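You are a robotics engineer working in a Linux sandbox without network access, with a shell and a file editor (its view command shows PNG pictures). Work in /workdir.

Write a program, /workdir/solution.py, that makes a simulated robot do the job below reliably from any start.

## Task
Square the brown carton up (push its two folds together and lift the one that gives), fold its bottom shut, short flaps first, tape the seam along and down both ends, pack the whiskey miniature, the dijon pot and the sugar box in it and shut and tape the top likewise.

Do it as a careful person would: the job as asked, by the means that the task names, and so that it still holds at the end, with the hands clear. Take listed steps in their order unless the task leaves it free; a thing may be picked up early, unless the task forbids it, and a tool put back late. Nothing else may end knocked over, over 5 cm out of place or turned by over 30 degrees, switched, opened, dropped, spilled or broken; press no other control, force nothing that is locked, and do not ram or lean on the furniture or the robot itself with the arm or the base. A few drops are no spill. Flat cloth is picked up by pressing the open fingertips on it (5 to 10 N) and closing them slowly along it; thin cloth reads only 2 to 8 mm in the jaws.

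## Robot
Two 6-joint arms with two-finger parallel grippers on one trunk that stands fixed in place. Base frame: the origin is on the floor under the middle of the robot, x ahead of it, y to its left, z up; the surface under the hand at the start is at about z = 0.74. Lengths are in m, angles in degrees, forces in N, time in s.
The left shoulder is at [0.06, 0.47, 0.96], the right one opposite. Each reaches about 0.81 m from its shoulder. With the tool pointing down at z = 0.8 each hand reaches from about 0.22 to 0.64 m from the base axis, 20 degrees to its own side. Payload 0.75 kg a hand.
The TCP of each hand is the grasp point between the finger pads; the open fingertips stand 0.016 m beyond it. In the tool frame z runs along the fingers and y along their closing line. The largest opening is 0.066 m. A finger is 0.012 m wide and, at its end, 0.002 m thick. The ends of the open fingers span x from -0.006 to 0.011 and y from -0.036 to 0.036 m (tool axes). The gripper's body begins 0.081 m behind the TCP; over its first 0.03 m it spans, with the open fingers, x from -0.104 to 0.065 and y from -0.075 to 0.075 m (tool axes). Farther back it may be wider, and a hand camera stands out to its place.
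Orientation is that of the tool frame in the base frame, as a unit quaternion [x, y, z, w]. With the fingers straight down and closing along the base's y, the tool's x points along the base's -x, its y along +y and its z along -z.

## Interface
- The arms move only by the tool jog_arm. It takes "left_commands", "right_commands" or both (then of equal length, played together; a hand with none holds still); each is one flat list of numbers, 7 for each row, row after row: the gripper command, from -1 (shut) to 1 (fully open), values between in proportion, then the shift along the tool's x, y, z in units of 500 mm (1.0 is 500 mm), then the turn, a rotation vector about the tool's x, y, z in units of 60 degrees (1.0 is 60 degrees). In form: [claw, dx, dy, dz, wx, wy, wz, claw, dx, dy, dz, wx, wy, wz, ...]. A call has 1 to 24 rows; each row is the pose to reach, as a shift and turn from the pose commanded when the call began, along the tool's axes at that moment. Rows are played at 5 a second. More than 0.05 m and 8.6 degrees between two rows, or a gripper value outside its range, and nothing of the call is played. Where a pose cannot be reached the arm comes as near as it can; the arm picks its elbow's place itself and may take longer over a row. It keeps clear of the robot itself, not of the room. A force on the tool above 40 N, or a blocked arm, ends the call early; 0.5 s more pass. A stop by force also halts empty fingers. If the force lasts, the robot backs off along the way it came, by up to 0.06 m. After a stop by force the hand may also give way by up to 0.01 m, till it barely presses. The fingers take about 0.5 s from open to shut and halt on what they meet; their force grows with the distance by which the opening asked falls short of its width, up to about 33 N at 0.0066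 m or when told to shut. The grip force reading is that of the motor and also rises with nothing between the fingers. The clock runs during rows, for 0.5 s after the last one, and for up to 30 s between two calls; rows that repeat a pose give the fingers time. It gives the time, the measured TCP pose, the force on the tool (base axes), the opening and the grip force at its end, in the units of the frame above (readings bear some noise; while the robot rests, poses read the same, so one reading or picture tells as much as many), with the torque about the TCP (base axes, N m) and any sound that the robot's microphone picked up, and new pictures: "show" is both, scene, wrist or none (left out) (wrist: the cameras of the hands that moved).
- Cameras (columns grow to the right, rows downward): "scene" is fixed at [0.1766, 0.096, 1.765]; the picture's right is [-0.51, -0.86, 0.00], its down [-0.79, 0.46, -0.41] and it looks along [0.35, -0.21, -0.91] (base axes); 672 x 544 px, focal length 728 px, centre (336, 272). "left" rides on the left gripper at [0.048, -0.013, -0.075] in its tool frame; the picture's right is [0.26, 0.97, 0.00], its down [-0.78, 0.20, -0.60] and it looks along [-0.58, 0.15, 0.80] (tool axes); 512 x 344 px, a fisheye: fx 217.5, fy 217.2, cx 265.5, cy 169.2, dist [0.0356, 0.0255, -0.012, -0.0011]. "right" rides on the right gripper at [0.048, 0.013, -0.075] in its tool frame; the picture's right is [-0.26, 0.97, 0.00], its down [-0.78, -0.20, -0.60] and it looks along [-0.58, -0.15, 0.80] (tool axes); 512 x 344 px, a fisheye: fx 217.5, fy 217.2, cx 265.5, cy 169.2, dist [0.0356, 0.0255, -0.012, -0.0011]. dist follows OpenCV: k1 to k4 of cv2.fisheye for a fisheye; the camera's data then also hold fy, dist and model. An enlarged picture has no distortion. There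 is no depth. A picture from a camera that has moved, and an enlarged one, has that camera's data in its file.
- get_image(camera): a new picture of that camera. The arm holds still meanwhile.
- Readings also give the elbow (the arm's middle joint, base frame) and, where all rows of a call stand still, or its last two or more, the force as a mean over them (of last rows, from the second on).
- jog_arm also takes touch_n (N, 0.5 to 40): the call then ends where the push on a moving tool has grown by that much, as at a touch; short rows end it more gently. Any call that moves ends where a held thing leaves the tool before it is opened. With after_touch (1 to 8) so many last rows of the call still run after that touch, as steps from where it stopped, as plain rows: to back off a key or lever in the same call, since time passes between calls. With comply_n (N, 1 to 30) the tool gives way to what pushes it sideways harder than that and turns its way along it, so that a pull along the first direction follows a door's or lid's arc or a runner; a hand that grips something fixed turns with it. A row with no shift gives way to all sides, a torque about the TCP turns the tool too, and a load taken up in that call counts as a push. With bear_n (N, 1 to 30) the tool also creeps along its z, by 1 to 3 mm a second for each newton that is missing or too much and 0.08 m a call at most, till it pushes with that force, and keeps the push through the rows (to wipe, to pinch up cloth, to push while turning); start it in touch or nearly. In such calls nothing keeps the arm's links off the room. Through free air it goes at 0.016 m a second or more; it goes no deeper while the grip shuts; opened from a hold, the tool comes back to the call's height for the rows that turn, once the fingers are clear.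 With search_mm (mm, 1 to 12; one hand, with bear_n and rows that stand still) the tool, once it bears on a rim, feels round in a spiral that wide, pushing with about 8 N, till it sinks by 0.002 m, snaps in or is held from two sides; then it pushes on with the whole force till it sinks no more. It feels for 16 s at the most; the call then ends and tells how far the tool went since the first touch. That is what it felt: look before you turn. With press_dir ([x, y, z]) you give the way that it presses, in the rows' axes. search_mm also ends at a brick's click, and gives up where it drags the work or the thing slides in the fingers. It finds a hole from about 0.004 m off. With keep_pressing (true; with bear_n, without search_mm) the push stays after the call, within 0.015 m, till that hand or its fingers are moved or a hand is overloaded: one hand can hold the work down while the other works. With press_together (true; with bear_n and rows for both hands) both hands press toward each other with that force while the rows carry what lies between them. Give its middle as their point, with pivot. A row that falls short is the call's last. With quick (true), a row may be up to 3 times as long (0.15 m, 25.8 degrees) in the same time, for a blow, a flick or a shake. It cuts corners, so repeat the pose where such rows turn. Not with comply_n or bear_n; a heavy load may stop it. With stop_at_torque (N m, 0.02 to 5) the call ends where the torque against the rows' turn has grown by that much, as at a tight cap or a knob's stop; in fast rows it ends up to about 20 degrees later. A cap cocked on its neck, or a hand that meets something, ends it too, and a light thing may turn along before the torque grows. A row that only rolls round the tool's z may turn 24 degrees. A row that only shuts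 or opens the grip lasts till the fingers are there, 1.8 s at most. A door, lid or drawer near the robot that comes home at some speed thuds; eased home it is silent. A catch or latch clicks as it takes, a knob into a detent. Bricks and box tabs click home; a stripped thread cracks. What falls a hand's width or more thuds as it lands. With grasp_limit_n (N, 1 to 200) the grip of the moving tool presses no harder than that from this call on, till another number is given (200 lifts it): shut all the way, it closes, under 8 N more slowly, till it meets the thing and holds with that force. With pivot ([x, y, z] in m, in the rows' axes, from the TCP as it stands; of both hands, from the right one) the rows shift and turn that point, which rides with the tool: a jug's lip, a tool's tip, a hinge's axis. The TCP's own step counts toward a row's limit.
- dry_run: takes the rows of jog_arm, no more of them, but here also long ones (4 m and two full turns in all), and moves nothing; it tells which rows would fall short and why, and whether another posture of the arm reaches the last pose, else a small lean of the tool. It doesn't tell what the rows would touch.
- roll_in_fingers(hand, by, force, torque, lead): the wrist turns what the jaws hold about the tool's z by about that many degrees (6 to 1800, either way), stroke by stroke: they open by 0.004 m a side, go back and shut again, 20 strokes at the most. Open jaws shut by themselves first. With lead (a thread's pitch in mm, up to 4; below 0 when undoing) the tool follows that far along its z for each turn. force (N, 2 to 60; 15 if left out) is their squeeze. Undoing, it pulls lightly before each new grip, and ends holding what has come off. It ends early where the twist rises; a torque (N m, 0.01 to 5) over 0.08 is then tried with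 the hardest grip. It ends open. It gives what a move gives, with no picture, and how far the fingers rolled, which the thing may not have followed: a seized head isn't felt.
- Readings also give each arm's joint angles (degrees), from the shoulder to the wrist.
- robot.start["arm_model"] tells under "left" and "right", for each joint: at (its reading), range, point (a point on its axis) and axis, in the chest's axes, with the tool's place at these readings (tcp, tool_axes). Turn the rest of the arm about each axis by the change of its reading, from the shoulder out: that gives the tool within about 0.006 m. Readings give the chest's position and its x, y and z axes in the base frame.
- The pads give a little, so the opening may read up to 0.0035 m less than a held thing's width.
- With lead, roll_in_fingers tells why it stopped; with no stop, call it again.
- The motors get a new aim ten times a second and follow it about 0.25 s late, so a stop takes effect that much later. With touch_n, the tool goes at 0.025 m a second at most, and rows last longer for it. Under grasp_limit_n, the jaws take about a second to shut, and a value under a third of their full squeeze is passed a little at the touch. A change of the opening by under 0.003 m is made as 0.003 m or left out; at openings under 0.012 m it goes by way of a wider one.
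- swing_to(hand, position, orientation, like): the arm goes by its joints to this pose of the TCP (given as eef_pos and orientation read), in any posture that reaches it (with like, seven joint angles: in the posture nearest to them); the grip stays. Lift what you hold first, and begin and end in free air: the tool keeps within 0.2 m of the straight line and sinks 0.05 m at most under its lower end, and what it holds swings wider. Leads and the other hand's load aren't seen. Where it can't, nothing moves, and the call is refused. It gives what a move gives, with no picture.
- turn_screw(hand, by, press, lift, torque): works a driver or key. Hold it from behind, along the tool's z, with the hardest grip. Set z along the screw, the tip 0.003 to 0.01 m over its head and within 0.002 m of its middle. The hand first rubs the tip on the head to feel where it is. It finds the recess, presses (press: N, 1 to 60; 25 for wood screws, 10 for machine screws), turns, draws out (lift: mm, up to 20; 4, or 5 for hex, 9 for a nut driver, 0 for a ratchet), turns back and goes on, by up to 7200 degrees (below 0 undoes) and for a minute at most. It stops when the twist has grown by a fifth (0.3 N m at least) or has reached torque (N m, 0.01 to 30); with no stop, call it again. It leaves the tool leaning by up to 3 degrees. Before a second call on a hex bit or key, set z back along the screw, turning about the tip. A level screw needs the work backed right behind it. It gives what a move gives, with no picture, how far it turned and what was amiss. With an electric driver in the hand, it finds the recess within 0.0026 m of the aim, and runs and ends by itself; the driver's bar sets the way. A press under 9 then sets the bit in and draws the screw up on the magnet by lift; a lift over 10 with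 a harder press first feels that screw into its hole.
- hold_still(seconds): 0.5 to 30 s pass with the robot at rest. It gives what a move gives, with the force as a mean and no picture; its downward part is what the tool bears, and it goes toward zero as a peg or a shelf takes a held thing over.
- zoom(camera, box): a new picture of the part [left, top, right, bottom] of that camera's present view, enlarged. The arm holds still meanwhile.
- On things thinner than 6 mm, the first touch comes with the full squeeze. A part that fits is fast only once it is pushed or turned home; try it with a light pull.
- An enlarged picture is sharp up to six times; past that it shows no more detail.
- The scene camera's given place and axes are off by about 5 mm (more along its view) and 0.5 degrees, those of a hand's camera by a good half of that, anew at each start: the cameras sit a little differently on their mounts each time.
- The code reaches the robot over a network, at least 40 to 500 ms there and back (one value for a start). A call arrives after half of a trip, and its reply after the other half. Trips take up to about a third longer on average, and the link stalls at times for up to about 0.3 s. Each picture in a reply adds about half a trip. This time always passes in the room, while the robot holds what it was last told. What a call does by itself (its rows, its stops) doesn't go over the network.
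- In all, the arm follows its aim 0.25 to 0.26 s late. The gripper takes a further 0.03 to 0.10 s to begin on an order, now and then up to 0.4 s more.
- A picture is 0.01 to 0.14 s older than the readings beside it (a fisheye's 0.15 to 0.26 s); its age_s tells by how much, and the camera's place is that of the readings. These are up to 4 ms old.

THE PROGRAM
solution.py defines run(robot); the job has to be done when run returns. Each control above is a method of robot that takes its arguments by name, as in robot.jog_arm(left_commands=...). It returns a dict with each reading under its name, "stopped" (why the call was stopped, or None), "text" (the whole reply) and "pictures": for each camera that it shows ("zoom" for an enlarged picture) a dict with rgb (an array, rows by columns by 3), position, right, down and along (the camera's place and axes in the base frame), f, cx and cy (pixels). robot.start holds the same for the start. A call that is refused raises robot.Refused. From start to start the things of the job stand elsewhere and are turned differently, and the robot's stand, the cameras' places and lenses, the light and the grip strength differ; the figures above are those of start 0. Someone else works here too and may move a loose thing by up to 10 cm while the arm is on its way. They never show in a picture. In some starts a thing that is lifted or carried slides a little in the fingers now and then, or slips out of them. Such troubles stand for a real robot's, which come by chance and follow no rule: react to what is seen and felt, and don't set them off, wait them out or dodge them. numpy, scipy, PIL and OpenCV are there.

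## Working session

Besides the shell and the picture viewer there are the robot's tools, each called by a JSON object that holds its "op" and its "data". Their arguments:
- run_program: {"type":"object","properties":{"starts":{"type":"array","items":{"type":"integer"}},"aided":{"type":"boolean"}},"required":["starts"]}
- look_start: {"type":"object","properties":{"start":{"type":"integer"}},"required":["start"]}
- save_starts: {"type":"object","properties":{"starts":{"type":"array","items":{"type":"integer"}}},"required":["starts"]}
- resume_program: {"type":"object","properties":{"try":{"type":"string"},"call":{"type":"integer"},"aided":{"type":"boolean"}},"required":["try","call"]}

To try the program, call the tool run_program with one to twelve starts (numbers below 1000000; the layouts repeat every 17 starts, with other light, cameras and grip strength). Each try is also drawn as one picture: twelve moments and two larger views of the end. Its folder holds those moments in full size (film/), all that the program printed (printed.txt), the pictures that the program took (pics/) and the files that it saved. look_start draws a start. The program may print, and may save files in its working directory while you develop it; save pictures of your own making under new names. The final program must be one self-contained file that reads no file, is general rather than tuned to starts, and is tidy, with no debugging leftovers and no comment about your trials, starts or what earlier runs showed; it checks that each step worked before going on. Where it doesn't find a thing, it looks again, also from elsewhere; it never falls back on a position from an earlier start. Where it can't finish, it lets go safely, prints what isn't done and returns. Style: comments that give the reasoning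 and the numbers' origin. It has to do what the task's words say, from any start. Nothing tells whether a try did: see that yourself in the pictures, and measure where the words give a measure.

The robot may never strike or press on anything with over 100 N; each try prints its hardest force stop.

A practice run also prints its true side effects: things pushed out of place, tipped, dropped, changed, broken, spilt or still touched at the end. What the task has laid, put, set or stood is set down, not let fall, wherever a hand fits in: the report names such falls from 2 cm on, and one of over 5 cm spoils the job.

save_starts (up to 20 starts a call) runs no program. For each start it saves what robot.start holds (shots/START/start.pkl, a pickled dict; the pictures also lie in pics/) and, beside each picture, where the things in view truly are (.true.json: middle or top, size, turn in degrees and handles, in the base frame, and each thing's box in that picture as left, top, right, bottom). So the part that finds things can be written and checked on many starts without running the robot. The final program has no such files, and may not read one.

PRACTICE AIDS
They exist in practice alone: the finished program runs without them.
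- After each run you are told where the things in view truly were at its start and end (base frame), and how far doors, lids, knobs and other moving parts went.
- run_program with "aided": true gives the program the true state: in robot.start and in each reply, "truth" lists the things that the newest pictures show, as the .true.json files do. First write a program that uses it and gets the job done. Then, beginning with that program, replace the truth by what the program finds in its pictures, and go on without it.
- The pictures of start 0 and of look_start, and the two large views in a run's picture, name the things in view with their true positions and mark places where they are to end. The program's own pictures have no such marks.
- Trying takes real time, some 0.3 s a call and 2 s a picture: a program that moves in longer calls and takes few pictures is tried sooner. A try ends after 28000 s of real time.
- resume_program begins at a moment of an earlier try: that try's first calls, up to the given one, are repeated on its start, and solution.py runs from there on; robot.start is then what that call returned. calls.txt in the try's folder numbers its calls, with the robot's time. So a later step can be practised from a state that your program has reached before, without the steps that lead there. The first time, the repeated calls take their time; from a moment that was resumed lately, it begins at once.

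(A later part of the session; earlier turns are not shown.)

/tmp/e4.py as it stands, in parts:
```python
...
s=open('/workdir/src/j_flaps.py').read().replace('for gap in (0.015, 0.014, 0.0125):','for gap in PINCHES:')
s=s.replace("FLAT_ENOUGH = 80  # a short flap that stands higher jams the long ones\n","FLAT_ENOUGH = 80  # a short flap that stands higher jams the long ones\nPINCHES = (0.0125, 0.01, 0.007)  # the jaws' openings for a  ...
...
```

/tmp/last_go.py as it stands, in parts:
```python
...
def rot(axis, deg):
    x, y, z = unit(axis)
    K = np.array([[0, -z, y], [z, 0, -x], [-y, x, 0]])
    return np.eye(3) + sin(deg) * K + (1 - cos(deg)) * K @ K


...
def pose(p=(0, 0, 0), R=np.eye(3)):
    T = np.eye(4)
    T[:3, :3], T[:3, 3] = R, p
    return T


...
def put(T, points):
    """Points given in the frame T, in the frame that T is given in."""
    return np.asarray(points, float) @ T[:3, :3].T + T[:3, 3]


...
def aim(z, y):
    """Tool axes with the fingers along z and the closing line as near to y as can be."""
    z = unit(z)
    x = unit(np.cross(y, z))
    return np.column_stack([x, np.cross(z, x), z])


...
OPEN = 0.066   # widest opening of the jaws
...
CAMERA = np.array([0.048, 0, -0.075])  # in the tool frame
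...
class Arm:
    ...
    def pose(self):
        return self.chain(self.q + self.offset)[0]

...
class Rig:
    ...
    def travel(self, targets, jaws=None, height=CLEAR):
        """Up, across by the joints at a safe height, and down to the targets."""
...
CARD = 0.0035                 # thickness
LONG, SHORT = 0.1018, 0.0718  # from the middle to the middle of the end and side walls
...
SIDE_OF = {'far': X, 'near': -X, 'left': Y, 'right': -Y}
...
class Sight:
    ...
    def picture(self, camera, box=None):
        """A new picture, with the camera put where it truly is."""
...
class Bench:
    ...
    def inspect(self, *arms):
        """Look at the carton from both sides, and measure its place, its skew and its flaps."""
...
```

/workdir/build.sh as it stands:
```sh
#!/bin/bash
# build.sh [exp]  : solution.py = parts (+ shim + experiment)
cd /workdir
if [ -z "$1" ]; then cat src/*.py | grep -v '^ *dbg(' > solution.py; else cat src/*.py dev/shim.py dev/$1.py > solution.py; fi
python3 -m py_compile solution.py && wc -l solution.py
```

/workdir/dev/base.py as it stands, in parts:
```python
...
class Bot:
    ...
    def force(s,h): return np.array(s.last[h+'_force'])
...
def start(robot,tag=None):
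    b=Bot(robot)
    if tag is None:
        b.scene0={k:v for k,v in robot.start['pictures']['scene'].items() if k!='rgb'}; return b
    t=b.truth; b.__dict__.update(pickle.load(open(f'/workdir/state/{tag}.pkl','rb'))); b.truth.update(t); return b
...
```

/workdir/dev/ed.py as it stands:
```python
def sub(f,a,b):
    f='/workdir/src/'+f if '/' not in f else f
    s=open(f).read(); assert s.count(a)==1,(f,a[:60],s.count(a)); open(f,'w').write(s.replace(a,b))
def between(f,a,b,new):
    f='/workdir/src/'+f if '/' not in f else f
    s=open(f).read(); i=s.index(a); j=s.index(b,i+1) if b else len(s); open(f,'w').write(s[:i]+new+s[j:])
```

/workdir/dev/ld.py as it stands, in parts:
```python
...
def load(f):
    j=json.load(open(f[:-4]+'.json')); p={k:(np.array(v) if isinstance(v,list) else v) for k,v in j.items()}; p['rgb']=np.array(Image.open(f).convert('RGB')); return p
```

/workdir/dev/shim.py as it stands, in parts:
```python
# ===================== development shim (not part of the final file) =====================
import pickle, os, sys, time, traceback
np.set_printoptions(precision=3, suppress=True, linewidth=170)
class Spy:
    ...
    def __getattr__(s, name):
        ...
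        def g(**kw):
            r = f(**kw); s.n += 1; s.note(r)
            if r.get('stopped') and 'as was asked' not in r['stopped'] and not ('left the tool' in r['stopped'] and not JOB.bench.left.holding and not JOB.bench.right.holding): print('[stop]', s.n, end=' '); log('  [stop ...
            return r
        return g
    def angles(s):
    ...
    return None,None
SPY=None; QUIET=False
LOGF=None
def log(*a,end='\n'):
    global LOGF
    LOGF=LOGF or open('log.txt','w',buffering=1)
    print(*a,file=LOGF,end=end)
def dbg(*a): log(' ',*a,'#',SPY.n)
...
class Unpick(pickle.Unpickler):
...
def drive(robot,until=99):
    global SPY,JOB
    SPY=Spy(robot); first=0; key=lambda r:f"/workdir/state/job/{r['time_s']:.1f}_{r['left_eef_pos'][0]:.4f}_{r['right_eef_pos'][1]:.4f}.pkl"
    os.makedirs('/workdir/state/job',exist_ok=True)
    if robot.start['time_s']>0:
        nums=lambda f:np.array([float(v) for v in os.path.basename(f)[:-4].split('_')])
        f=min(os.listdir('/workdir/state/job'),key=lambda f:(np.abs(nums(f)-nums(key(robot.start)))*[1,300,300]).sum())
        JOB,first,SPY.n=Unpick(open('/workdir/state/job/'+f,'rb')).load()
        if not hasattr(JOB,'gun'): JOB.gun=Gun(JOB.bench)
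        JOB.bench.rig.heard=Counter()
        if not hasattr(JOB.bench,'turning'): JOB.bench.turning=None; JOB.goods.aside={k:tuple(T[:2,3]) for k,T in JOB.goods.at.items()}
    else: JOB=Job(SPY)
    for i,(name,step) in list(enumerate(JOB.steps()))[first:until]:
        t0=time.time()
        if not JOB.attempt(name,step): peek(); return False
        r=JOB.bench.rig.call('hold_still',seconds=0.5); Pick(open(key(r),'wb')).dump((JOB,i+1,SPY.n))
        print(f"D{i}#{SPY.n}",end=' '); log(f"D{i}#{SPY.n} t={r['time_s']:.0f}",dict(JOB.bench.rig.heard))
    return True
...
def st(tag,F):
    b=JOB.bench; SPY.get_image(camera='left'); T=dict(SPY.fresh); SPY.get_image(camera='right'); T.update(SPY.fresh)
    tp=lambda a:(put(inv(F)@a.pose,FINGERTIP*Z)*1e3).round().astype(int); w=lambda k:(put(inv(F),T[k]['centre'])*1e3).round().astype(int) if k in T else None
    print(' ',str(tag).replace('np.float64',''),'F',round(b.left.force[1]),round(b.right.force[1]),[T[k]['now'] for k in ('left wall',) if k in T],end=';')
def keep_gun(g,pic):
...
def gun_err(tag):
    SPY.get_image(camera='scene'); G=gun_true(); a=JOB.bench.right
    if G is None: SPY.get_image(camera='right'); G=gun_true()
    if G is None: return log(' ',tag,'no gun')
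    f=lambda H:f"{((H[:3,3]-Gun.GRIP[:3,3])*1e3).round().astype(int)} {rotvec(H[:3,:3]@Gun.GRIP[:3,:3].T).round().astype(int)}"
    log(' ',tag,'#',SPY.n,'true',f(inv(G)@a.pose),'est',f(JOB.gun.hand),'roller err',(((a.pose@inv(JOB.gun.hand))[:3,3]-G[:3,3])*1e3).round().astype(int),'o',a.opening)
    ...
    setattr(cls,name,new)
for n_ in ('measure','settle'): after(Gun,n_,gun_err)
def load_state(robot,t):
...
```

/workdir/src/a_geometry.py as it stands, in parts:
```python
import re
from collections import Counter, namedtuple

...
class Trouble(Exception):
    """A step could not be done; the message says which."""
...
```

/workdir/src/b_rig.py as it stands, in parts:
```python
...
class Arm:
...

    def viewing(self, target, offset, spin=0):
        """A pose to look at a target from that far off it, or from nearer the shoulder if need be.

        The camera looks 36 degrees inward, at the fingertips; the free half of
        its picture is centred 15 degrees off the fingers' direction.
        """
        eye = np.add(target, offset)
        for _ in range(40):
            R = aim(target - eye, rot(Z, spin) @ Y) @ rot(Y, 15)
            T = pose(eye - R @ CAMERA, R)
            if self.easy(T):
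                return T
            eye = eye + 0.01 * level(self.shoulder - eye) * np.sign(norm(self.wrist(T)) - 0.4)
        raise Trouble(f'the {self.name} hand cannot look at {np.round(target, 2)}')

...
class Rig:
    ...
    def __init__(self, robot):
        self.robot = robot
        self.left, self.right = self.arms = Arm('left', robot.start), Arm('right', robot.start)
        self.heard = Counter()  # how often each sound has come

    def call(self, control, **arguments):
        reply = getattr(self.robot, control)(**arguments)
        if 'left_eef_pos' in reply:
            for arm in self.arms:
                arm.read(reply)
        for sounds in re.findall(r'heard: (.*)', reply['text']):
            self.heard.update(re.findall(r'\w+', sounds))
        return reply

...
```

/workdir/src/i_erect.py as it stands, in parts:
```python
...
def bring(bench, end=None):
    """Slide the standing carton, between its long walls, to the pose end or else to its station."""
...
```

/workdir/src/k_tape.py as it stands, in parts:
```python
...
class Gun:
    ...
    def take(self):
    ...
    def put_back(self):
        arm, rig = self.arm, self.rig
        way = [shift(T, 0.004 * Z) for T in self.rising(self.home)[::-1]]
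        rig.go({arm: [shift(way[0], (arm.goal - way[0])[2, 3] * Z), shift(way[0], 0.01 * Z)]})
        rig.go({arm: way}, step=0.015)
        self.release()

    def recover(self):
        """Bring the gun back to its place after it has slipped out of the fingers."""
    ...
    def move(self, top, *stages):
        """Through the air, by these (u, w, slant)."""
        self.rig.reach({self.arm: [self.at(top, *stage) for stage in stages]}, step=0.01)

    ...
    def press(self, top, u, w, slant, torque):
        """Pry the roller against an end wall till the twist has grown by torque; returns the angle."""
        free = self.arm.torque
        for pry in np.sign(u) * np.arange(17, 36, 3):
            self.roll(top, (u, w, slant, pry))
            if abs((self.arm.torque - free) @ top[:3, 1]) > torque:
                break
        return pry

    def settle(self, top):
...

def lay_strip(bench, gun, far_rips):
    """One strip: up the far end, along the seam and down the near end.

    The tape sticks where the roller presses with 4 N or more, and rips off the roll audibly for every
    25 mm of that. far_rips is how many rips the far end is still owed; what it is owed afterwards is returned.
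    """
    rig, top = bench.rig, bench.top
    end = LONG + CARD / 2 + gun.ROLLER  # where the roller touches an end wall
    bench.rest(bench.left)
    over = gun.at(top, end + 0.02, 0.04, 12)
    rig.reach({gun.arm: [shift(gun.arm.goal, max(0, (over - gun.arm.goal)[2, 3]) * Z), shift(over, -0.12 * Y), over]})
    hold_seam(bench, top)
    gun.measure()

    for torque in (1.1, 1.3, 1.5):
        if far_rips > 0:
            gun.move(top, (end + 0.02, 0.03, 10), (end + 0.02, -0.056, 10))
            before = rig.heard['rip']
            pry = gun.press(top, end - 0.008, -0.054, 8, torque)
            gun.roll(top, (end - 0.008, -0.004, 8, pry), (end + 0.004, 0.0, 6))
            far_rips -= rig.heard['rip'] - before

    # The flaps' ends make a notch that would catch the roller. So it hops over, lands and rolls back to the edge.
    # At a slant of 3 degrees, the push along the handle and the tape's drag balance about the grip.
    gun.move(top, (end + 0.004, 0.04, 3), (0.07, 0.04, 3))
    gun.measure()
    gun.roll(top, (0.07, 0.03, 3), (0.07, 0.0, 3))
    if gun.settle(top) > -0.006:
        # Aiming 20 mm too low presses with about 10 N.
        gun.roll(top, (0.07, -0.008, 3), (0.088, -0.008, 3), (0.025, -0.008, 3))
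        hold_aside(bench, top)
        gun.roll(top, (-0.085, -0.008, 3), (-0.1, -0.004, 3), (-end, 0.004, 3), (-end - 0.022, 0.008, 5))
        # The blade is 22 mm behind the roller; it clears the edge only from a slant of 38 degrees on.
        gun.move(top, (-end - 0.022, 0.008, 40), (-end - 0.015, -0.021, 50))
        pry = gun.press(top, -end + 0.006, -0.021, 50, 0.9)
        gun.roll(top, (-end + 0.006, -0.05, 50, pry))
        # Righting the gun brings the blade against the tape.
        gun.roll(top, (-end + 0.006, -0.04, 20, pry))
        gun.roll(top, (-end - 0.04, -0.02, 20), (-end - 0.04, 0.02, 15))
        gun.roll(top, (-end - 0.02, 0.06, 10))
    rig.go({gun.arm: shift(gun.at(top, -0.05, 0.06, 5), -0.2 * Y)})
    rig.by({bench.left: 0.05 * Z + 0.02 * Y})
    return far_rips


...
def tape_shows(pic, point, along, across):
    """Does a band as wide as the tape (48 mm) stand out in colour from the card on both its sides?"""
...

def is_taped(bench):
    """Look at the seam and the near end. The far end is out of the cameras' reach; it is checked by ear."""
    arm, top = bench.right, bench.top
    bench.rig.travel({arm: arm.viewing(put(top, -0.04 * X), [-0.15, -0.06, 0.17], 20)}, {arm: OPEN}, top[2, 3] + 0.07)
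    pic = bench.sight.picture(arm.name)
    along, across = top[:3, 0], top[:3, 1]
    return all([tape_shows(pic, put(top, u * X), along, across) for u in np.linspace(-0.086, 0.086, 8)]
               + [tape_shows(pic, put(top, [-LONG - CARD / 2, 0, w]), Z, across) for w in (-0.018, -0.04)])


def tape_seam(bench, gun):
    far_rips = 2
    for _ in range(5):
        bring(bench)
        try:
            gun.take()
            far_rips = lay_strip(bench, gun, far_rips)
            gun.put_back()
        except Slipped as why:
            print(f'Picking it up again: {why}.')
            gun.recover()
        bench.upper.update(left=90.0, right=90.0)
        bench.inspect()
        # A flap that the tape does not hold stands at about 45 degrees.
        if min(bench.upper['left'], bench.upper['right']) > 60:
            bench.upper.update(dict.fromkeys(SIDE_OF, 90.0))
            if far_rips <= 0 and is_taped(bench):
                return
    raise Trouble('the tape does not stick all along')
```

```bash
cd /workdir && python3 - <<'E'
import sys; sys.path.insert(0,'dev')
from ed import *
sub('dev/shim.py',"            return r\n        return g","            for h in re.findall(r'heard: (.*)',r.get('text','')):\n                if HEAR: log('  heard',s.n,h[:60])\n            return r\n        return g")
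sub('dev/shim.py',"SPY=None; QUIET=False","SPY=None; QUIET=False; HEAR=True")
sub('src/k_tape.py',"            if abs((self.arm.torque - free)","            dbg('pry', pry, round((self.arm.torque - free) @ top[:3, 1], 2), self.arm.opening)\n            if abs((self.arm.torque - free)")
E
cat > dev/exp.py <<'E'
def far_view(b,tag):
    top=b.top; arm=b.right
    target=put(top,[0.1035,0,-0.03]); eye=target+[0.10,-0.12,0.11]
    R=aim(target-eye,rot(Z,222)@Y)@rot(Y,30); T=pose(eye-R@CAMERA,R)
    log(T.round(3),(T[:3,3]-top[:3,3]).round(3))
    b.rig.travel({arm:T},{arm:OPEN},top[2,3]+0.07)
    pic=b.sight.picture('right')
    log(tag,[tape_shows(pic,put(top,[LONG+CARD/2,0,w]),Z,top[:3,1]) for w in (-0.01,-0.018,-0.03,-0.04,-0.05,-0.06)])
    cv2.imwrite(f'far_{tag}.png',pic['rgb'][...,::-1])
_roll=Gun.roll
def roll(s,top,*st):
    _roll(s,top,*st); log('  roll',np.round(st[-1],3),'F',s.arm.force.round(),s.arm.opening)
    if st[-1][0]>0.1 and len(st)>1: gun_err('up')
def run(robot):
    global SPY,JOB
    SPY=Spy(robot); f=[f for f in os.listdir('/workdir/state/job') if abs(float(f.split('_')[0])-robot.start['time_s'])<0.06][0]
    JOB,first,SPY.n=Unpick(open('/workdir/state/job/'+f,'rb')).load(); b=JOB.bench; gun=JOB.gun
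    Gun.roll=roll
    gun.take(); r=lay_strip(b,gun,2); gun.put_back(); log('owed',r)
    b.inspect(); far_view(b,'a')
E
./build.sh exp
```

```text
2384 solution.py
```

{"op": "resume_program", "data": {"try": "111_start9", "call": 713, "aided": true}}

```text
start 9: the program ran to its end; ended at 1334 s after 86 calls; force stops 0; side effects: none; picture: runs/114_start9/film.png
truly, at the start (base frame, m): brown carton middle [0.428, -0.157, 0.754], turned -90.0 degrees; whiskey miniature middle [0.345, 0.157, 0.792], turned 141.0 degrees; brown carton inside top [0.383, -0.157, 0.825], turned -90.0 degrees; dijon pot middle [0.476, 0.256, 0.766], turned -2.0 degrees; sugar box middle [0.598, 0.102, 0.791], turned 97.0 degrees; brown carton left bottom flap middle [0.346, -0.127, 0.76], turned to 0.0 degrees (shut 90.0, open 0.0); brown carton front bottom flap middle [0.342, -0.157, 0.754], turned to 0.0 degrees (shut 90.0, open 0.0); brown carton left wall middle [0.428, -0.127, 0.76], turned to 2.0 degrees (shut 90.0, open 0.0); brown carton back bottom flap middle [0.342, -0.297, 0.763], turned to 0.0 degrees (shut 90.0, open 0.0); brown carton back wall middle [0.428, -0.297, 0.763], turned to 178.0 degrees (shut 90.0, open 0.0); grey packing board middle [0.453, -0.227, 0.746], turned -90.0 degrees; brown carton left top flap middle [0.511, -0.127, 0.76], turned to 0.0 degrees (shut 90.0, open 0.0); brown carton front top flap middle [0.514, -0.157, 0.754], turned to 0.0 degrees (shut 90.0, open 0.0); brown carton back top flap middle [0.514, -0.297, 0.763], turned to 0.0 degrees (shut 90.0, open 0.0); red tape gun middle [0.451, -0.542, 0.781], turned 0.0 degrees; carton leaflet middle [0.772, -0.151, 0.873], turned -88.0 degrees
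truly, at the end (base frame, m): brown carton middle [0.413, -0.136, 0.804], turned 180.0 degrees; brown carton left top flap middle [0.476, -0.066, 0.851], turned to 90.0 degrees (shut 90.0, open 0.0); brown carton left wall middle [0.512, -0.065, 0.804], turned to 87.4 degrees (shut 90.0, open 0.0); brown carton front top flap middle [0.413, -0.101, 0.855], turned to 90.2 degrees (shut 90.0, open 0.0); brown carton back top flap middle [0.407, -0.028, 0.855], turned to 90.2 degrees (shut 90.0, open 0.0); grey packing board middle [0.453, -0.227, 0.746], turned -90.0 degrees; carton leaflet middle [0.772, -0.151, 0.873], turned -88.0 degrees; brown carton right top flap middle [0.344, -0.063, 0.851], turned to 89.9 degrees (shut 90.0, open 0.0); brown carton back wall middle [0.408, 0.007, 0.804], turned to 92.6 degrees (shut 90.0, open 0.0); brown carton right wall middle [0.308, -0.064, 0.804], turned to 87.4 degrees (shut 90.0, open 0.0); red tape gun middle [0.474, -0.537, 0.781], turned 1.0 degrees
truly, parts that move: brown carton left bottom flap turns from 90 (shut) to 0 (open) degrees: 0 at the start, 0 to 162.5 on the way, 89.7 at the end; brown carton front bottom flap turns from 90 (shut) to 0 (open) degrees: 0 at the start, 0 to 90.4 on the way, 90 at the end; brown carton left wall turns from 90 (shut) to 0 (open) degrees: 2 at the start, 2 to 135 on the way, 87.4 at the end; brown carton back bottom flap turns from 90 (shut) to 0 (open) degrees: 0 at the start, 0 to 90.4 on the way, 90 at the end; brown carton back wall turns from 90 (shut) to 0 (open) degrees: 178 at the start, 45 to 178 on the way, 92.6 at the end; brown carton left top flap turns from 90 (shut) to 0 (open) degrees: 0 at the start, -0.2 to 160.5 on the way, 90 at the end; brown carton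 front top flap turns from 90 (shut) to 0 (open) degrees: 0 at the start, -109.6 to 90.4 on the way, 90.2 at the end; brown carton back top flap turns from 90 (shut) to 0 (open) degrees: 0 at the start, -109 to 90.4 on the way, 90.2 at the end
```

```bash
cd /workdir && sed -E 's/np.float64//g; s/ (back|front|left|right)[BW]=-?[0-9]+//g' runs/114_start9/log.txt | cut -c1-160; ls runs/114_start9
```

```text
  gun 1.35 -1 # 745
  measure # 746 true [-1  3 -1] [ 0 -3  0] est [0 0 0] [0 0 0] roller err [ 3 -8  2] o 0.0218
  heard 749 rip
  roll [ 0.108 -0.054  8.    17.   ] F [ 18.   6. -10.] 0.0254
  pry 17.0 -0.93 0.0254 # 749
  roll [ 0.108 -0.054  8.    20.   ] F [ 16.   4. -10.] 0.0262
  pry 20.0 -0.99 0.0262 # 750
  roll [ 0.108 -0.054  8.    23.   ] F [ 12.   2. -10.] 0.0274
  pry 23.0 -1.15 0.0274 # 751
  heard 752 snap, rip, rip
  roll [0.12 0.   6.  ] F [-15.  -5.  -3.] 0.0218
  up # 753 true [-10   2  -2] [ 0 -5  0] est [0 0 0] [0 0 0] roller err [ -1 -16  10] o 0.0218
  gun 0.99 -9 # 756
  measure # 757 true [-10   3  -1] [ 0 -5 -1] est [0 0 0] [ 0 -3  0] roller err [-1 -7 10] o 0.0218
  heard 758 rip
  roll [0.07 0.   3.  ] F [-2. -0.  7.] 0.0218
  settle 0.009 # 759 true [-11   3  -2] [ 0 -4  0] est [-9  0  0] [ 0 -3  0] roller err [ 1 -1  2] o 0.0218
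  heard 760 rip, rip, rip
  roll [ 0.025 -0.008  3.   ] F [11.  5.  1.] 0.0218
  heard 764 rip, rip, rip
  heard 765 rip
  roll [-0.138  0.008  5.   ] F [ 8.  8. -7.] 0.0218
  heard 768 rip
  roll [ -0.11   -0.021  50.    -17.   ] F [-8. -7.  0.] 0.0262
  pry -17.0 0.53 0.0262 # 768
  roll [ -0.11   -0.021  50.    -20.   ] F [-7. -5.  0.] 0.0271
  pry -20.0 0.67 0.0271 # 769
  roll [ -0.11   -0.021  50.    -23.   ] F [-5. -3.  0.] 0.0286
  pry -23.0 0.81 0.0286 # 770
  roll [ -0.11   -0.021  50.    -26.   ] F [-5. -0.  2.] 0.0293
  pry -26.0 1.15 0.0293 # 771
  heard 772 rip, snap, rip
  roll [ -0.11  -0.05  50.   -26.  ] F [-5. -0.  2.] 0.0293
  heard 773 snap
  roll [ -0.11  -0.04  20.   -26.  ] F [ -9.   2. -12.] 0.0296
  roll [-0.156  0.02  15.   ] F [  1.   3. -12.] 0.0242
  roll [-0.136  0.06  10.   ] F [-7. -6. -6.] 0.0236
owed -1
  inspect l0.52 r0.50 s0.60 skew -3 [88, 88, 87, 90] # 791 true [ 0.41  -0.064  0.804] yaw -0.3 err [4. 1. 3.] -0.3 backT=90 frontT=90 leftT=90 rightT=90
[[ 0.904  0.419 -0.082  0.567]
 [ 0.265 -0.399  0.878 -0.132]
 [ 0.335 -0.816 -0.471  0.888]
 [ 0.     0.     0.     1.   ]] [ 0.154 -0.068  0.029]
  t 0.32 # 799
  t 0.3 # 799
  t 0.25 # 799
  t 0.24 # 799
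  t 0.25 # 799
  t 0.24 # 799
a [np.True_, np.True_, np.True_, np.True_, np.True_, np.True_]
calls.txt
far_a.png
film
film.png
log.txt
pics
printed.txt
solution.py
```

View /workdir/runs/114_start9/far_a.png

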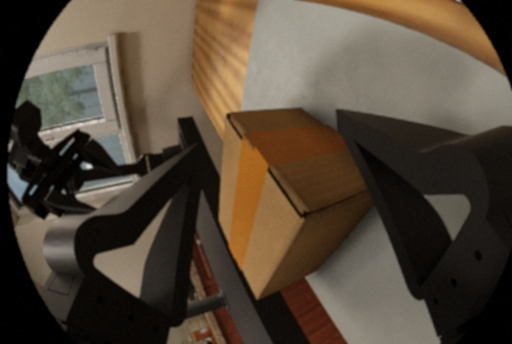

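```bash
cd /workdir && python3 - <<'E'
import sys; sys.path.insert(0,'dev')
from ed import *
between('src/k_tape.py','def lay_strip(','    rig, top = bench.rig','''def lay_strip(bench, gun, torque):
    """One strip: up the far end, along the seam and down the near end.

    The tape sticks where the roller presses with 4 N or more; on the end walls that takes a twist of about 1 N m.
    """
''')
between('src/k_tape.py','    for torque in (1.1, 1.3, 1.5):','    # The flaps\' ends make','''    gun.move(top, (end + 0.02, 0.03, 10), (end + 0.02, -0.056, 10))
    pry = gun.press(top, end - 0.008, -0.054, 8, torque)
    gun.roll(top, (end - 0.008, -0.004, 8, pry), (end + 0.004, 0.0, 6))

''')
sub('src/k_tape.py','-0.021, 50, 0.9)','-0.021, 50, torque - 0.2)')
sub('src/k_tape.py','    return far_rips\n','')
between('src/k_tape.py','def is_taped(bench):','',
'''def is_taped(bench):
    """Look at the seam and the near end from the robot's side, then back at the far end from beyond it."""
    arm, top = bench.right, bench.top
    along, across = top[:3, 0], top[:3, 1]
    seam = [(put(top, u * X), along) for u in np.linspace(-0.086, 0.086, 8)]
    near, far = ([(put(top, [s * (LONG + CARD / 2), 0, w]), Z) for w in (-0.016, -0.038)] for s in (-1, 1))
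    for view, spots in ((arm.viewing(put(top, -0.04 * X), [-0.15, -0.06, 0.17], 20), seam + near),
                        (arm.viewing(put(top, [LONG, 0, -0.03]), [0.1, -0.12, 0.11], 222, 30), far)):
        bench.rig.travel({arm: view}, {arm: OPEN}, top[2, 3] + 0.07)
        pic = bench.sight.picture(arm.name)
        if not all([tape_shows(pic, point, way, across) for point, way in spots]):
            return False
    return True


def tape_seam(bench, gun):
    """Lay strips, each with a fresh grip and pressed a little harder, till the tape is seen all along."""
    for torque in (1.1, 1.25, 1.4, 1.4, 1.5):
        bring(bench)
        try:
            gun.take()
            lay_strip(bench, gun, torque)
            gun.put_back()
        except Slipped as why:
            print(f'Picking it up again: {why}.')
            gun.recover()
        bench.upper.update(left=90.0, right=90.0)
        bench.inspect()
        # A flap that the tape does not hold stands at about 45 degrees.
        if min(bench.upper['left'], bench.upper['right']) > 60:
            bench.upper.update(dict.fromkeys(SIDE_OF, 90.0))
            if is_taped(bench):
                return
    raise Trouble('the tape does not stick all along')
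''')
sub('src/b_rig.py','def viewing(self, target, offset, spin=0):','def viewing(self, target, offset, spin=0, aside=15):')
sub('src/b_rig.py','rot(Z, spin) @ Y) @ rot(Y, 15)','rot(Z, spin) @ Y) @ rot(Y, aside)')
sub('src/b_rig.py',"        self.heard = Counter()  # how often each sound has come\n","")
sub('src/b_rig.py',"""        for sounds in re.findall(r'heard: (.*)', reply['text']):
            self.heard.update(re.findall(r'\\w+', sounds))
""","")
sub('src/a_geometry.py','from collections import Counter, namedtuple','from collections import namedtuple')
sub('dev/shim.py',"import pickle, os, sys, time, traceback","import pickle, os, sys, time, traceback\nfrom collections import Counter")
sub('dev/shim.py',"        JOB.bench.rig.heard=Counter()\n","")
sub('dev/shim.py',",dict(JOB.bench.rig.heard))",")")
sub('dev/shim.py',"for n_ in ('measure','settle')","for n_ in ('settle',)")
sub('src/k_tape.py',"            dbg('pry', pry, round((self.arm.torque - free) @ top[:3, 1], 2), self.arm.opening)\n","")
sub('src/k_tape.py',"        return pry\n","        dbg('pry', pry, round((self.arm.torque - free) @ top[:3, 1], 2), self.arm.opening)\n        return pry\n")
E
grep -n "heard\|Counter" src/*.py; ./build.sh go
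```

```text
2362 solution.py
```

{"op": "run_program", "data": {"starts": [11,12,13,14,15,16], "aided": true}}

```text
start 11: the program ran to its end; ended at 1373 s after 828 calls; force stops 0; side effects: none; picture: runs/115_start11/film.png
truly, at the start (base frame, m): brown carton middle [0.326, -0.14, 0.754], turned -90.0 degrees; whiskey miniature middle [0.27, 0.003, 0.792], turned -73.0 degrees; brown carton inside top [0.281, -0.139, 0.825], turned -90.0 degrees; dijon pot middle [0.251, 0.136, 0.785], turned 12.0 degrees; sugar box middle [0.518, 0.074, 0.791], turned 6.0 degrees; brown carton back top flap middle [0.412, -0.28, 0.763], turned to 0.0 degrees (shut 90.0, open 0.0); brown carton back wall middle [0.325, -0.279, 0.763], turned to 178.0 degrees (shut 90.0, open 0.0); grey packing board middle [0.35, -0.21, 0.746], turned -90.0 degrees; brown carton back bottom flap middle [0.239, -0.279, 0.763], turned to 0.0 degrees (shut 90.0, open 0.0); brown carton front top flap middle [0.412, -0.14, 0.754], turned to 0.0 degrees (shut 90.0, open 0.0); brown carton left top flap middle [0.408, -0.11, 0.76], turned to 0.0 degrees (shut 90.0, open 0.0); red tape gun middle [0.348, -0.524, 0.781], turned 0.0 degrees; brown carton left wall middle [0.326, -0.109, 0.76], turned to 2.0 degrees (shut 90.0, open 0.0); brown carton left bottom flap middle [0.243, -0.109, 0.76], turned to 0.0 degrees (shut 90.0, open 0.0); brown carton front bottom flap middle [0.239, -0.139, 0.754], turned to 0.0 degrees (shut 90.0, open 0.0); carton leaflet middle [0.677, -0.17, 0.873], turned -88.0 degrees
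truly, at the end (base frame, m): brown carton middle [0.374, -0.115, 0.804], turned -173.0 degrees; red tape gun middle [0.364, -0.52, 0.781], turned 0.0 degrees
truly, parts that move: brown carton back top flap turns from 90 (shut) to 0 (open) degrees: 0 at the start, -107.3 to 90.4 on the way, 90.2 at the end; brown carton back wall turns from 90 (shut) to 0 (open) degrees: 178 at the start, 45 to 178 on the way, 92.6 at the end; brown carton back bottom flap turns from 90 (shut) to 0 (open) degrees: 0 at the start, 0 to 90.4 on the way, 90 at the end; brown carton front top flap turns from 90 (shut) to 0 (open) degrees: 0 at the start, -108.9 to 90.4 on the way, 90.2 at the end; brown carton left top flap turns from 90 (shut) to 0 (open) degrees: 0 at the start, 0 to 165.6 on the way, 92.1 at the end; brown carton left wall turns from 90 (shut) to 0 (open) degrees: 2 at the start, 2 to 135.1 on the way, 87.4 at the end; brown carton left bottom flap turns from 90 (shut) to 0 (open) degrees: 0 at the start, 0 to 160.6 on the way, 89.7 at the end; brown carton front bottom flap turns from 90 (shut) to 0 (open) degrees: 0 at the start, -0.1 to 90.4 on the way, 90 at the end
D0#73 D1#176 D2#256 D3#281 D4#301 D5#324 D6#345 D7#434 D8#458 D9#499 D10#651 D11#740 D12#821 D13#828

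start 12: the program ran to its end; ended at 1424 s after 873 calls; force stops 0; side effects: none; picture: runs/115_start12/film.png
truly, at the start (base frame, m): whiskey miniature middle [0.542, 0.191, 0.792], turned -36.0 degrees; brown carton inside top [0.427, -0.145, 0.825], turned -90.0 degrees; dijon pot middle [0.492, -0.005, 0.785], turned 104.0 degrees; sugar box middle [0.574, 0.012, 0.791], turned 95.0 degrees; brown carton back bottom flap middle [0.386, -0.285, 0.763], turned to 0.0 degrees (shut 90.0, open 0.0); brown carton front bottom flap middle [0.386, -0.145, 0.754], turned to 0.0 degrees (shut 90.0, open 0.0); brown carton left bottom flap middle [0.39, -0.115, 0.76], turned to 0.0 degrees (shut 90.0, open 0.0); brown carton back wall middle [0.472, -0.285, 0.763], turned to 178.0 degrees (shut 90.0, open 0.0); brown carton left wall middle [0.472, -0.115, 0.76], turned to 2.0 degrees (shut 90.0, open 0.0); grey packing board middle [0.497, -0.215, 0.746], turned -90.0 degrees; brown carton back top flap middle [0.558, -0.285, 0.763], turned to 0.0 degrees (shut 90.0, open 0.0); brown carton front top flap middle [0.558, -0.145, 0.754], turned to 0.0 degrees (shut 90.0, open 0.0); brown carton left top flap middle [0.554, -0.115, 0.76], turned to 0.0 degrees (shut 90.0, open 0.0); red tape gun middle [0.496, -0.53, 0.781], turned 0.0 degrees
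truly, at the end (base frame, m): brown carton middle [0.423, -0.146, 0.804], turned 178.0 degrees
truly, parts that move: brown carton back bottom flap turns from 90 (shut) to 0 (open) degrees: 0 at the start, 0 to 90.4 on the way, 90 at the end; brown carton front bottom flap turns from 90 (shut) to 0 (open) degrees: 0 at the start, -0.6 to 90.4 on the way, 90 at the end; brown carton left bottom flap turns from 90 (shut) to 0 (open) degrees: 0 at the start, 0 to 156.8 on the way, 89.7 at the end; brown carton back wall turns from 90 (shut) to 0 (open) degrees: 178 at the start, 45 to 178 on the way, 92.7 at the end; brown carton left wall turns from 90 (shut) to 0 (open) degrees: 2 at the start, 2 to 135 on the way, 87.3 at the end; brown carton back top flap turns from 90 (shut) to 0 (open) degrees: 0 at the start, -105.3 to 90.4 on the way, 90.2 at the end; brown carton front top flap turns from 90 (shut) to 0 (open) degrees: 0 at the start, -108.1 to 90.4 on the way, 90.2 at the end; brown carton left top flap turns from 90 (shut) to 0 (open) degrees: 0 at the start, -0.4 to 162.5 on the way, 89.9 at the end
D0#76 D1#170 D2#255 D3#276 D4#299 D5#321 D6#342 D7#430 D8#457 D9#498 D10#672 D11#789 D12#867 D13#873

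start 13: the program ran to its end; ended at 1318 s after 786 calls; force stops 0; side effects: none; picture: runs/115_start13/film.png
truly, at the start (base frame, m): brown carton middle [0.526, -0.12, 0.754], turned -101.0 degrees; whiskey miniature middle [0.367, 0.146, 0.792], turned 76.0 degrees; brown carton inside top [0.482, -0.112, 0.825], turned -101.0 degrees; dijon pot middle [0.506, 0.102, 0.785], turned 24.0 degrees; sugar box middle [0.648, 0.17, 0.791], turned -173.0 degrees; brown carton front bottom flap middle [0.441, -0.104, 0.754], turned to 0.0 degrees (shut 90.0, open 0.0); brown carton left bottom flap middle [0.45, -0.075, 0.76], turned to 0.0 degrees (shut 90.0, open 0.0); brown carton back bottom flap middle [0.415, -0.241, 0.763], turned to 0.0 degrees (shut 90.0, open 0.0); brown carton right bottom flap middle [0.413, -0.272, 0.756], turned to -0.0 degrees (shut 90.0, open 0.0); grey packing board middle [0.5, -0.172, 0.746], turned -90.0 degrees; brown carton left wall middle [0.531, -0.09, 0.76], turned to 2.0 degrees (shut 90.0, open 0.0); brown carton back wall middle [0.5, -0.257, 0.763], turned to 178.0 degrees (shut 90.0, open 0.0); brown carton right wall middle [0.494, -0.287, 0.756], turned to 2.0 degrees (shut 90.0, open 0.0); brown carton left top flap middle [0.612, -0.106, 0.76], turned to 0.0 degrees (shut 90.0, open 0.0); brown carton front top flap middle [0.611, -0.136, 0.754], turned to 0.0 degrees (shut 90.0, open 0.0); brown carton back top flap middle [0.585, -0.273, 0.763], turned to 0.0 degrees (shut 90.0, open 0.0)
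truly, at the end (base frame, m): brown carton middle [0.412, -0.143, 0.804], turned 175.0 degrees
truly, parts that move: brown carton front bottom flap turns from 90 (shut) to 0 (open) degrees: 0 at the start, -0.3 to 90.4 on the way, 90 at the end; brown carton left bottom flap turns from 90 (shut) to 0 (open) degrees: 0 at the start, 0 to 162.3 on the way, 89.7 at the end; brown carton back bottom flap turns from 90 (shut) to 0 (open) degrees: 0 at the start, 0 to 90.4 on the way, 90 at the end; brown carton right bottom flap turns from 90 (shut) to 0 (open) degrees: -0 at the start, -0 to 160.4 on the way, 89.7 at the end; brown carton left wall turns from 90 (shut) to 0 (open) degrees: 2 at the start, 2 to 135 on the way, 87.3 at the end; brown carton back wall turns from 90 (shut) to 0 (open) degrees: 178 at the start, 45 to 178 on the way, 92.7 at the end; brown carton right wall turns from 90 (shut) to 0 (open) degrees: 2 at the start, 2 to 135 on the way, 87.3 at the end; brown carton left top flap turns from 90 (shut) to 0 (open) degrees: 0 at the start, -0.3 to 166 on the way, 92.9 at the end
D0#71 D1#168 D2#248 D3#270 D4#290 D5#312 D6#330 D7#418 D8#440 D9#478 D10#614 D11#699 D12#780 D13#786

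start 14: the program ran to its end; ended at 1547 s after 921 calls; force stops 3, the hardest at 40 N; side effects: parcel back top is still touched; picture: runs/115_start14/film.png
truly, at the start (base frame, m): brown carton middle [0.36, -0.263, 0.754], turned -85.0 degrees; whiskey miniature middle [0.314, -0.007, 0.792], turned 22.0 degrees; brown carton inside top [0.316, -0.267, 0.825], turned -85.0 degrees; dijon pot middle [0.338, 0.137, 0.778], turned -74.0 degrees; sugar box middle [0.49, -0.057, 0.791], turned -41.0 degrees; brown carton back wall middle [0.373, -0.402, 0.763], turned to 178.0 degrees (shut 90.0, open 0.0); grey packing board middle [0.349, -0.31, 0.746], turned -89.0 degrees; brown carton back bottom flap middle [0.287, -0.41, 0.763], turned to 0.0 degrees (shut 90.0, open 0.0); brown carton left wall middle [0.357, -0.233, 0.76], turned to 2.0 degrees (shut 90.0, open 0.0); brown carton front bottom flap middle [0.274, -0.271, 0.754], turned to 0.0 degrees (shut 90.0, open 0.0); brown carton left bottom flap middle [0.275, -0.241, 0.76], turned to 0.0 degrees (shut 90.0, open 0.0); brown carton back top flap middle [0.459, -0.394, 0.763], turned to 0.0 degrees (shut 90.0, open 0.0); brown carton left top flap middle [0.439, -0.225, 0.76], turned to 0.0 degrees (shut 90.0, open 0.0); brown carton front top flap middle [0.446, -0.255, 0.754], turned to 0.0 degrees (shut 90.0, open 0.0); carton leaflet middle [0.661, -0.306, 0.873], turned -92.0 degrees; red tape gun middle [0.352, -0.625, 0.781], turned 1.0 degrees
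truly, at the end (base frame, m): brown carton middle [0.546, 0.052, 0.821], turned 169.0 degrees; brown carton inside top [0.56, 0.135, 0.828], turned 169.0 degrees; brown carton back top flap middle [0.52, 0.114, 0.921], turned to 88.0 degrees (shut 90.0, open 0.0); brown carton left top flap middle [0.588, 0.073, 0.916], turned to 89.7 degrees (shut 90.0, open 0.0); brown carton back wall middle [0.537, 0.171, 0.901], turned to 92.6 degrees (shut 90.0, open 0.0); brown carton front top flap middle [0.528, 0.054, 0.88], turned to 89.8 degrees (shut 90.0, open 0.0); brown carton right top flap middle [0.463, 0.099, 0.878], turned to 89.6 degrees (shut 90.0, open 0.0); brown carton left wall middle [0.637, 0.094, 0.891], turned to 87.4 degrees (shut 90.0, open 0.0); brown carton right wall middle [0.446, 0.13, 0.831], turned to 87.4 degrees (shut 90.0, open 0.0); carton leaflet middle [0.661, -0.306, 0.873], turned -92.0 degrees; red tape gun middle [0.375, -0.618, 0.781], turned 1.0 degrees; grey packing board middle [0.349, -0.31, 0.746], turned -89.0 degrees
truly, parts that move: brown carton back wall turns from 90 (shut) to 0 (open) degrees: 178 at the start, 45 to 178 on the way, 92.6 at the end; brown carton back bottom flap turns from 90 (shut) to 0 (open) degrees: 0 at the start, 0 to 90.4 on the way, 88.5 at the end; brown carton left wall turns from 90 (shut) to 0 (open) degrees: 2 at the start, 2 to 135.1 on the way, 87.4 at the end; brown carton front bottom flap turns from 90 (shut) to 0 (open) degrees: 0 at the start, -0.3 to 90.4 on the way, 89.5 at the end; brown carton left bottom flap turns from 90 (shut) to 0 (open) degrees: 0 at the start, 0 to 159.5 on the way, 89.7 at the end; brown carton back top flap turns from 90 (shut) to 0 (open) degrees: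 0 at the start, -109.1 to 90.4 on the way, 88 at the end; brown carton left top flap turns from 90 (shut) to 0 (open) degrees: 0 at the start, -0.4 to 163.8 on the way, 89.7 at the end; brown carton front top flap turns from 90 (shut) to 0 (open) degrees: 0 at the start, -109.2 to 90.4 on the way, 89.8 at the end
D0#79 [stop] 129 D1#199 D2#281 D3#306 D4#329 D5#355 D6#377 D7#462 D8#488 D9#530 D10#668 D11#754 Trouble with taping the top: the carton is not to be seen as it should be.
Trouble with taping the top: the carton is not to be seen as it should be.
[stop] 916 Trouble with taping the top: stopped in row 3 (left hand): the force on the tool passed its limit at 40 N (the readings are from after the stop); the commanded pose is now the measured one.
[stop] 918 While letting go: stopped in row 6 (left hand): the force on the tool passed its limit at 40 N (the readings are from after the stop); the commanded pose is now the measured one
[stop] 920 While letting go: stopped in row 4 (left hand): the force on the tool passed its limit at 40 N (the readings are from after the stop); the commanded pose is now the measured one

start 15: the program ran to its end; ended at 1409 s after 874 calls; force stops 0; side effects: none; picture: runs/115_start15/film.png
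truly, at the start (base frame, m): brown carton middle [0.37, -0.114, 0.754], turned -90.0 degrees; whiskey miniature middle [0.381, 0.102, 0.792], turned -163.0 degrees; brown carton inside top [0.325, -0.114, 0.825], turned -90.0 degrees; dijon pot middle [0.406, 0.03, 0.785], turned 80.0 degrees; sugar box middle [0.528, 0.006, 0.791], turned 3.0 degrees; brown carton left wall middle [0.37, -0.084, 0.76], turned to 2.0 degrees (shut 90.0, open 0.0); brown carton left bottom flap middle [0.288, -0.084, 0.76], turned to 0.0 degrees (shut 90.0, open 0.0); brown carton left top flap middle [0.453, -0.084, 0.76], turned to 0.0 degrees (shut 90.0, open 0.0); brown carton front bottom flap middle [0.284, -0.114, 0.754], turned to 0.0 degrees (shut 90.0, open 0.0); brown carton front top flap middle [0.456, -0.114, 0.754], turned to 0.0 degrees (shut 90.0, open 0.0); brown carton back wall middle [0.37, -0.254, 0.763], turned to 178.0 degrees (shut 90.0, open 0.0); brown carton back bottom flap middle [0.284, -0.254, 0.763], turned to 0.0 degrees (shut 90.0, open 0.0); brown carton back top flap middle [0.457, -0.254, 0.763], turned to 0.0 degrees (shut 90.0, open 0.0); grey packing board middle [0.395, -0.184, 0.746], turned -90.0 degrees; red tape gun middle [0.394, -0.499, 0.781], turned 0.0 degrees
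truly, at the end (base frame, m): brown carton middle [0.413, -0.131, 0.804], turned 180.0 degrees; red tape gun middle [0.413, -0.492, 0.781], turned -1.0 degrees
truly, parts that move: brown carton left wall turns from 90 (shut) to 0 (open) degrees: 2 at the start, 2 to 135 on the way, 87.3 at the end; brown carton left bottom flap turns from 90 (shut) to 0 (open) degrees: 0 at the start, 0 to 167.4 on the way, 91.1 at the end; brown carton left top flap turns from 90 (shut) to 0 (open) degrees: 0 at the start, -0.2 to 166.7 on the way, 92.8 at the end; brown carton front bottom flap turns from 90 (shut) to 0 (open) degrees: 0 at the start, -0.1 to 90.5 on the way, 90 at the end; brown carton front top flap turns from 90 (shut) to 0 (open) degrees: 0 at the start, -110.3 to 90.4 on the way, 90.2 at the end; brown carton back wall turns from 90 (shut) to 0 (open) degrees: 178 at the start, 45 to 178 on the way, 92.7 at the end; brown carton back bottom flap turns from 90 (shut) to 0 (open) degrees: 0 at the start, 0 to 90.4 on the way, 90 at the end; brown carton back top flap turns from 90 (shut) to 0 (open) degrees: 0 at the start, -109.1 to 90.4 on the way, 90.2 at the end
D0#77 [stop] 134 D1#209 D2#290 D3#316 D4#341 D5#360 D6#380 D7#469 D8#494 D9#538 D10#686 D11#778 D12#868 D13#874

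start 16: the program ran to its end; ended at 582 s after 336 calls; force stops 1, the hardest at 40 N; side effects: none; picture: runs/115_start16/film.png
truly, at the start (base frame, m): brown carton middle [0.322, -0.195, 0.754], turned -90.0 degrees; whiskey miniature middle [0.315, 0.219, 0.759], turned 180.0 degrees; brown carton inside top [0.277, -0.195, 0.825], turned -90.0 degrees; dijon pot middle [0.239, -0.009, 0.785], turned 82.0 degrees; sugar box middle [0.479, -0.018, 0.791], turned -65.0 degrees; brown carton back top flap middle [0.408, -0.335, 0.763], turned to 0.0 degrees (shut 90.0, open 0.0); brown carton left wall middle [0.322, -0.165, 0.76], turned to 2.0 degrees (shut 90.0, open 0.0); brown carton left top flap middle [0.404, -0.165, 0.76], turned to 0.0 degrees (shut 90.0, open 0.0); brown carton back wall middle [0.322, -0.335, 0.763], turned to 178.0 degrees (shut 90.0, open 0.0); brown carton left bottom flap middle [0.24, -0.165, 0.76], turned to 0.0 degrees (shut 90.0, open 0.0); brown carton front top flap middle [0.408, -0.195, 0.754], turned to 0.0 degrees (shut 90.0, open 0.0); grey packing board middle [0.347, -0.265, 0.746], turned -90.0 degrees; brown carton front bottom flap middle [0.236, -0.195, 0.754], turned to 0.0 degrees (shut 90.0, open 0.0); carton leaflet middle [0.675, -0.221, 0.873], turned -97.0 degrees; brown carton back bottom flap middle [0.236, -0.335, 0.763], turned to 0.0 degrees (shut 90.0, open 0.0); red tape gun middle [0.346, -0.58, 0.781], turned 0.0 degrees
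truly, at the end (base frame, m): brown carton middle [0.356, -0.084, 0.754], turned -105.0 degrees; whiskey miniature middle [0.301, 0.456, 0.78], turned -136.0 degrees; dijon pot middle [0.421, 0.464, 0.773], turned 82.0 degrees; sugar box middle [0.545, 0.463, 0.779], turned -62.0 degrees; red tape gun middle [0.346, -0.58, 0.781], turned 0.0 degrees
truly, parts that move: brown carton back top flap turns from 90 (shut) to 0 (open) degrees: 0 at the start, 0 to 0 on the way, 0 at the end; brown carton left wall turns from 90 (shut) to 0 (open) degrees: 2 at the start, 2 to 135 on the way, 84.8 at the end; brown carton left top flap turns from 90 (shut) to 0 (open) degrees: 0 at the start, 0 to 0 on the way, 0 at the end; brown carton back wall turns from 90 (shut) to 0 (open) degrees: 178 at the start, 45 to 178 on the way, 95.2 at the end; brown carton left bottom flap turns from 90 (shut) to 0 (open) degrees: 0 at the start, 0 to 0 on the way, 0 at the end; brown carton front top flap turns from 90 (shut) to 0 (open) degrees: 0 at the start, 0 to 0.2 on the way, 0.2 at the end; brown carton front bottom flap turns from 90 (shut) to 0 (open) degrees: 0 at the start, 0 to 0.2 on the way, 0.2 at the end; brown carton back bottom flap turns from 90 (shut) to 0 (open) degrees: 0 at the start, 0 to 0 on the way, 0 at the end
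D0#78 D1#177 [stop] 192 Trouble with squaring the carton up: stopped in row 2 (right hand): the force on the tool passed its limit at 40 N (the readings are from after the stop); the commanded pose is now the measured one.
D2#275 Trouble with standing it bottom up: the right hand cannot reach [ 0.32 -0.24  0.84].
Trouble with standing it bottom up: the right hand cannot reach [ 0.32 -0.24  0.84].
Trouble with standing it bottom up: the right hand cannot reach [ 0.32 -0.24  0.84].
```

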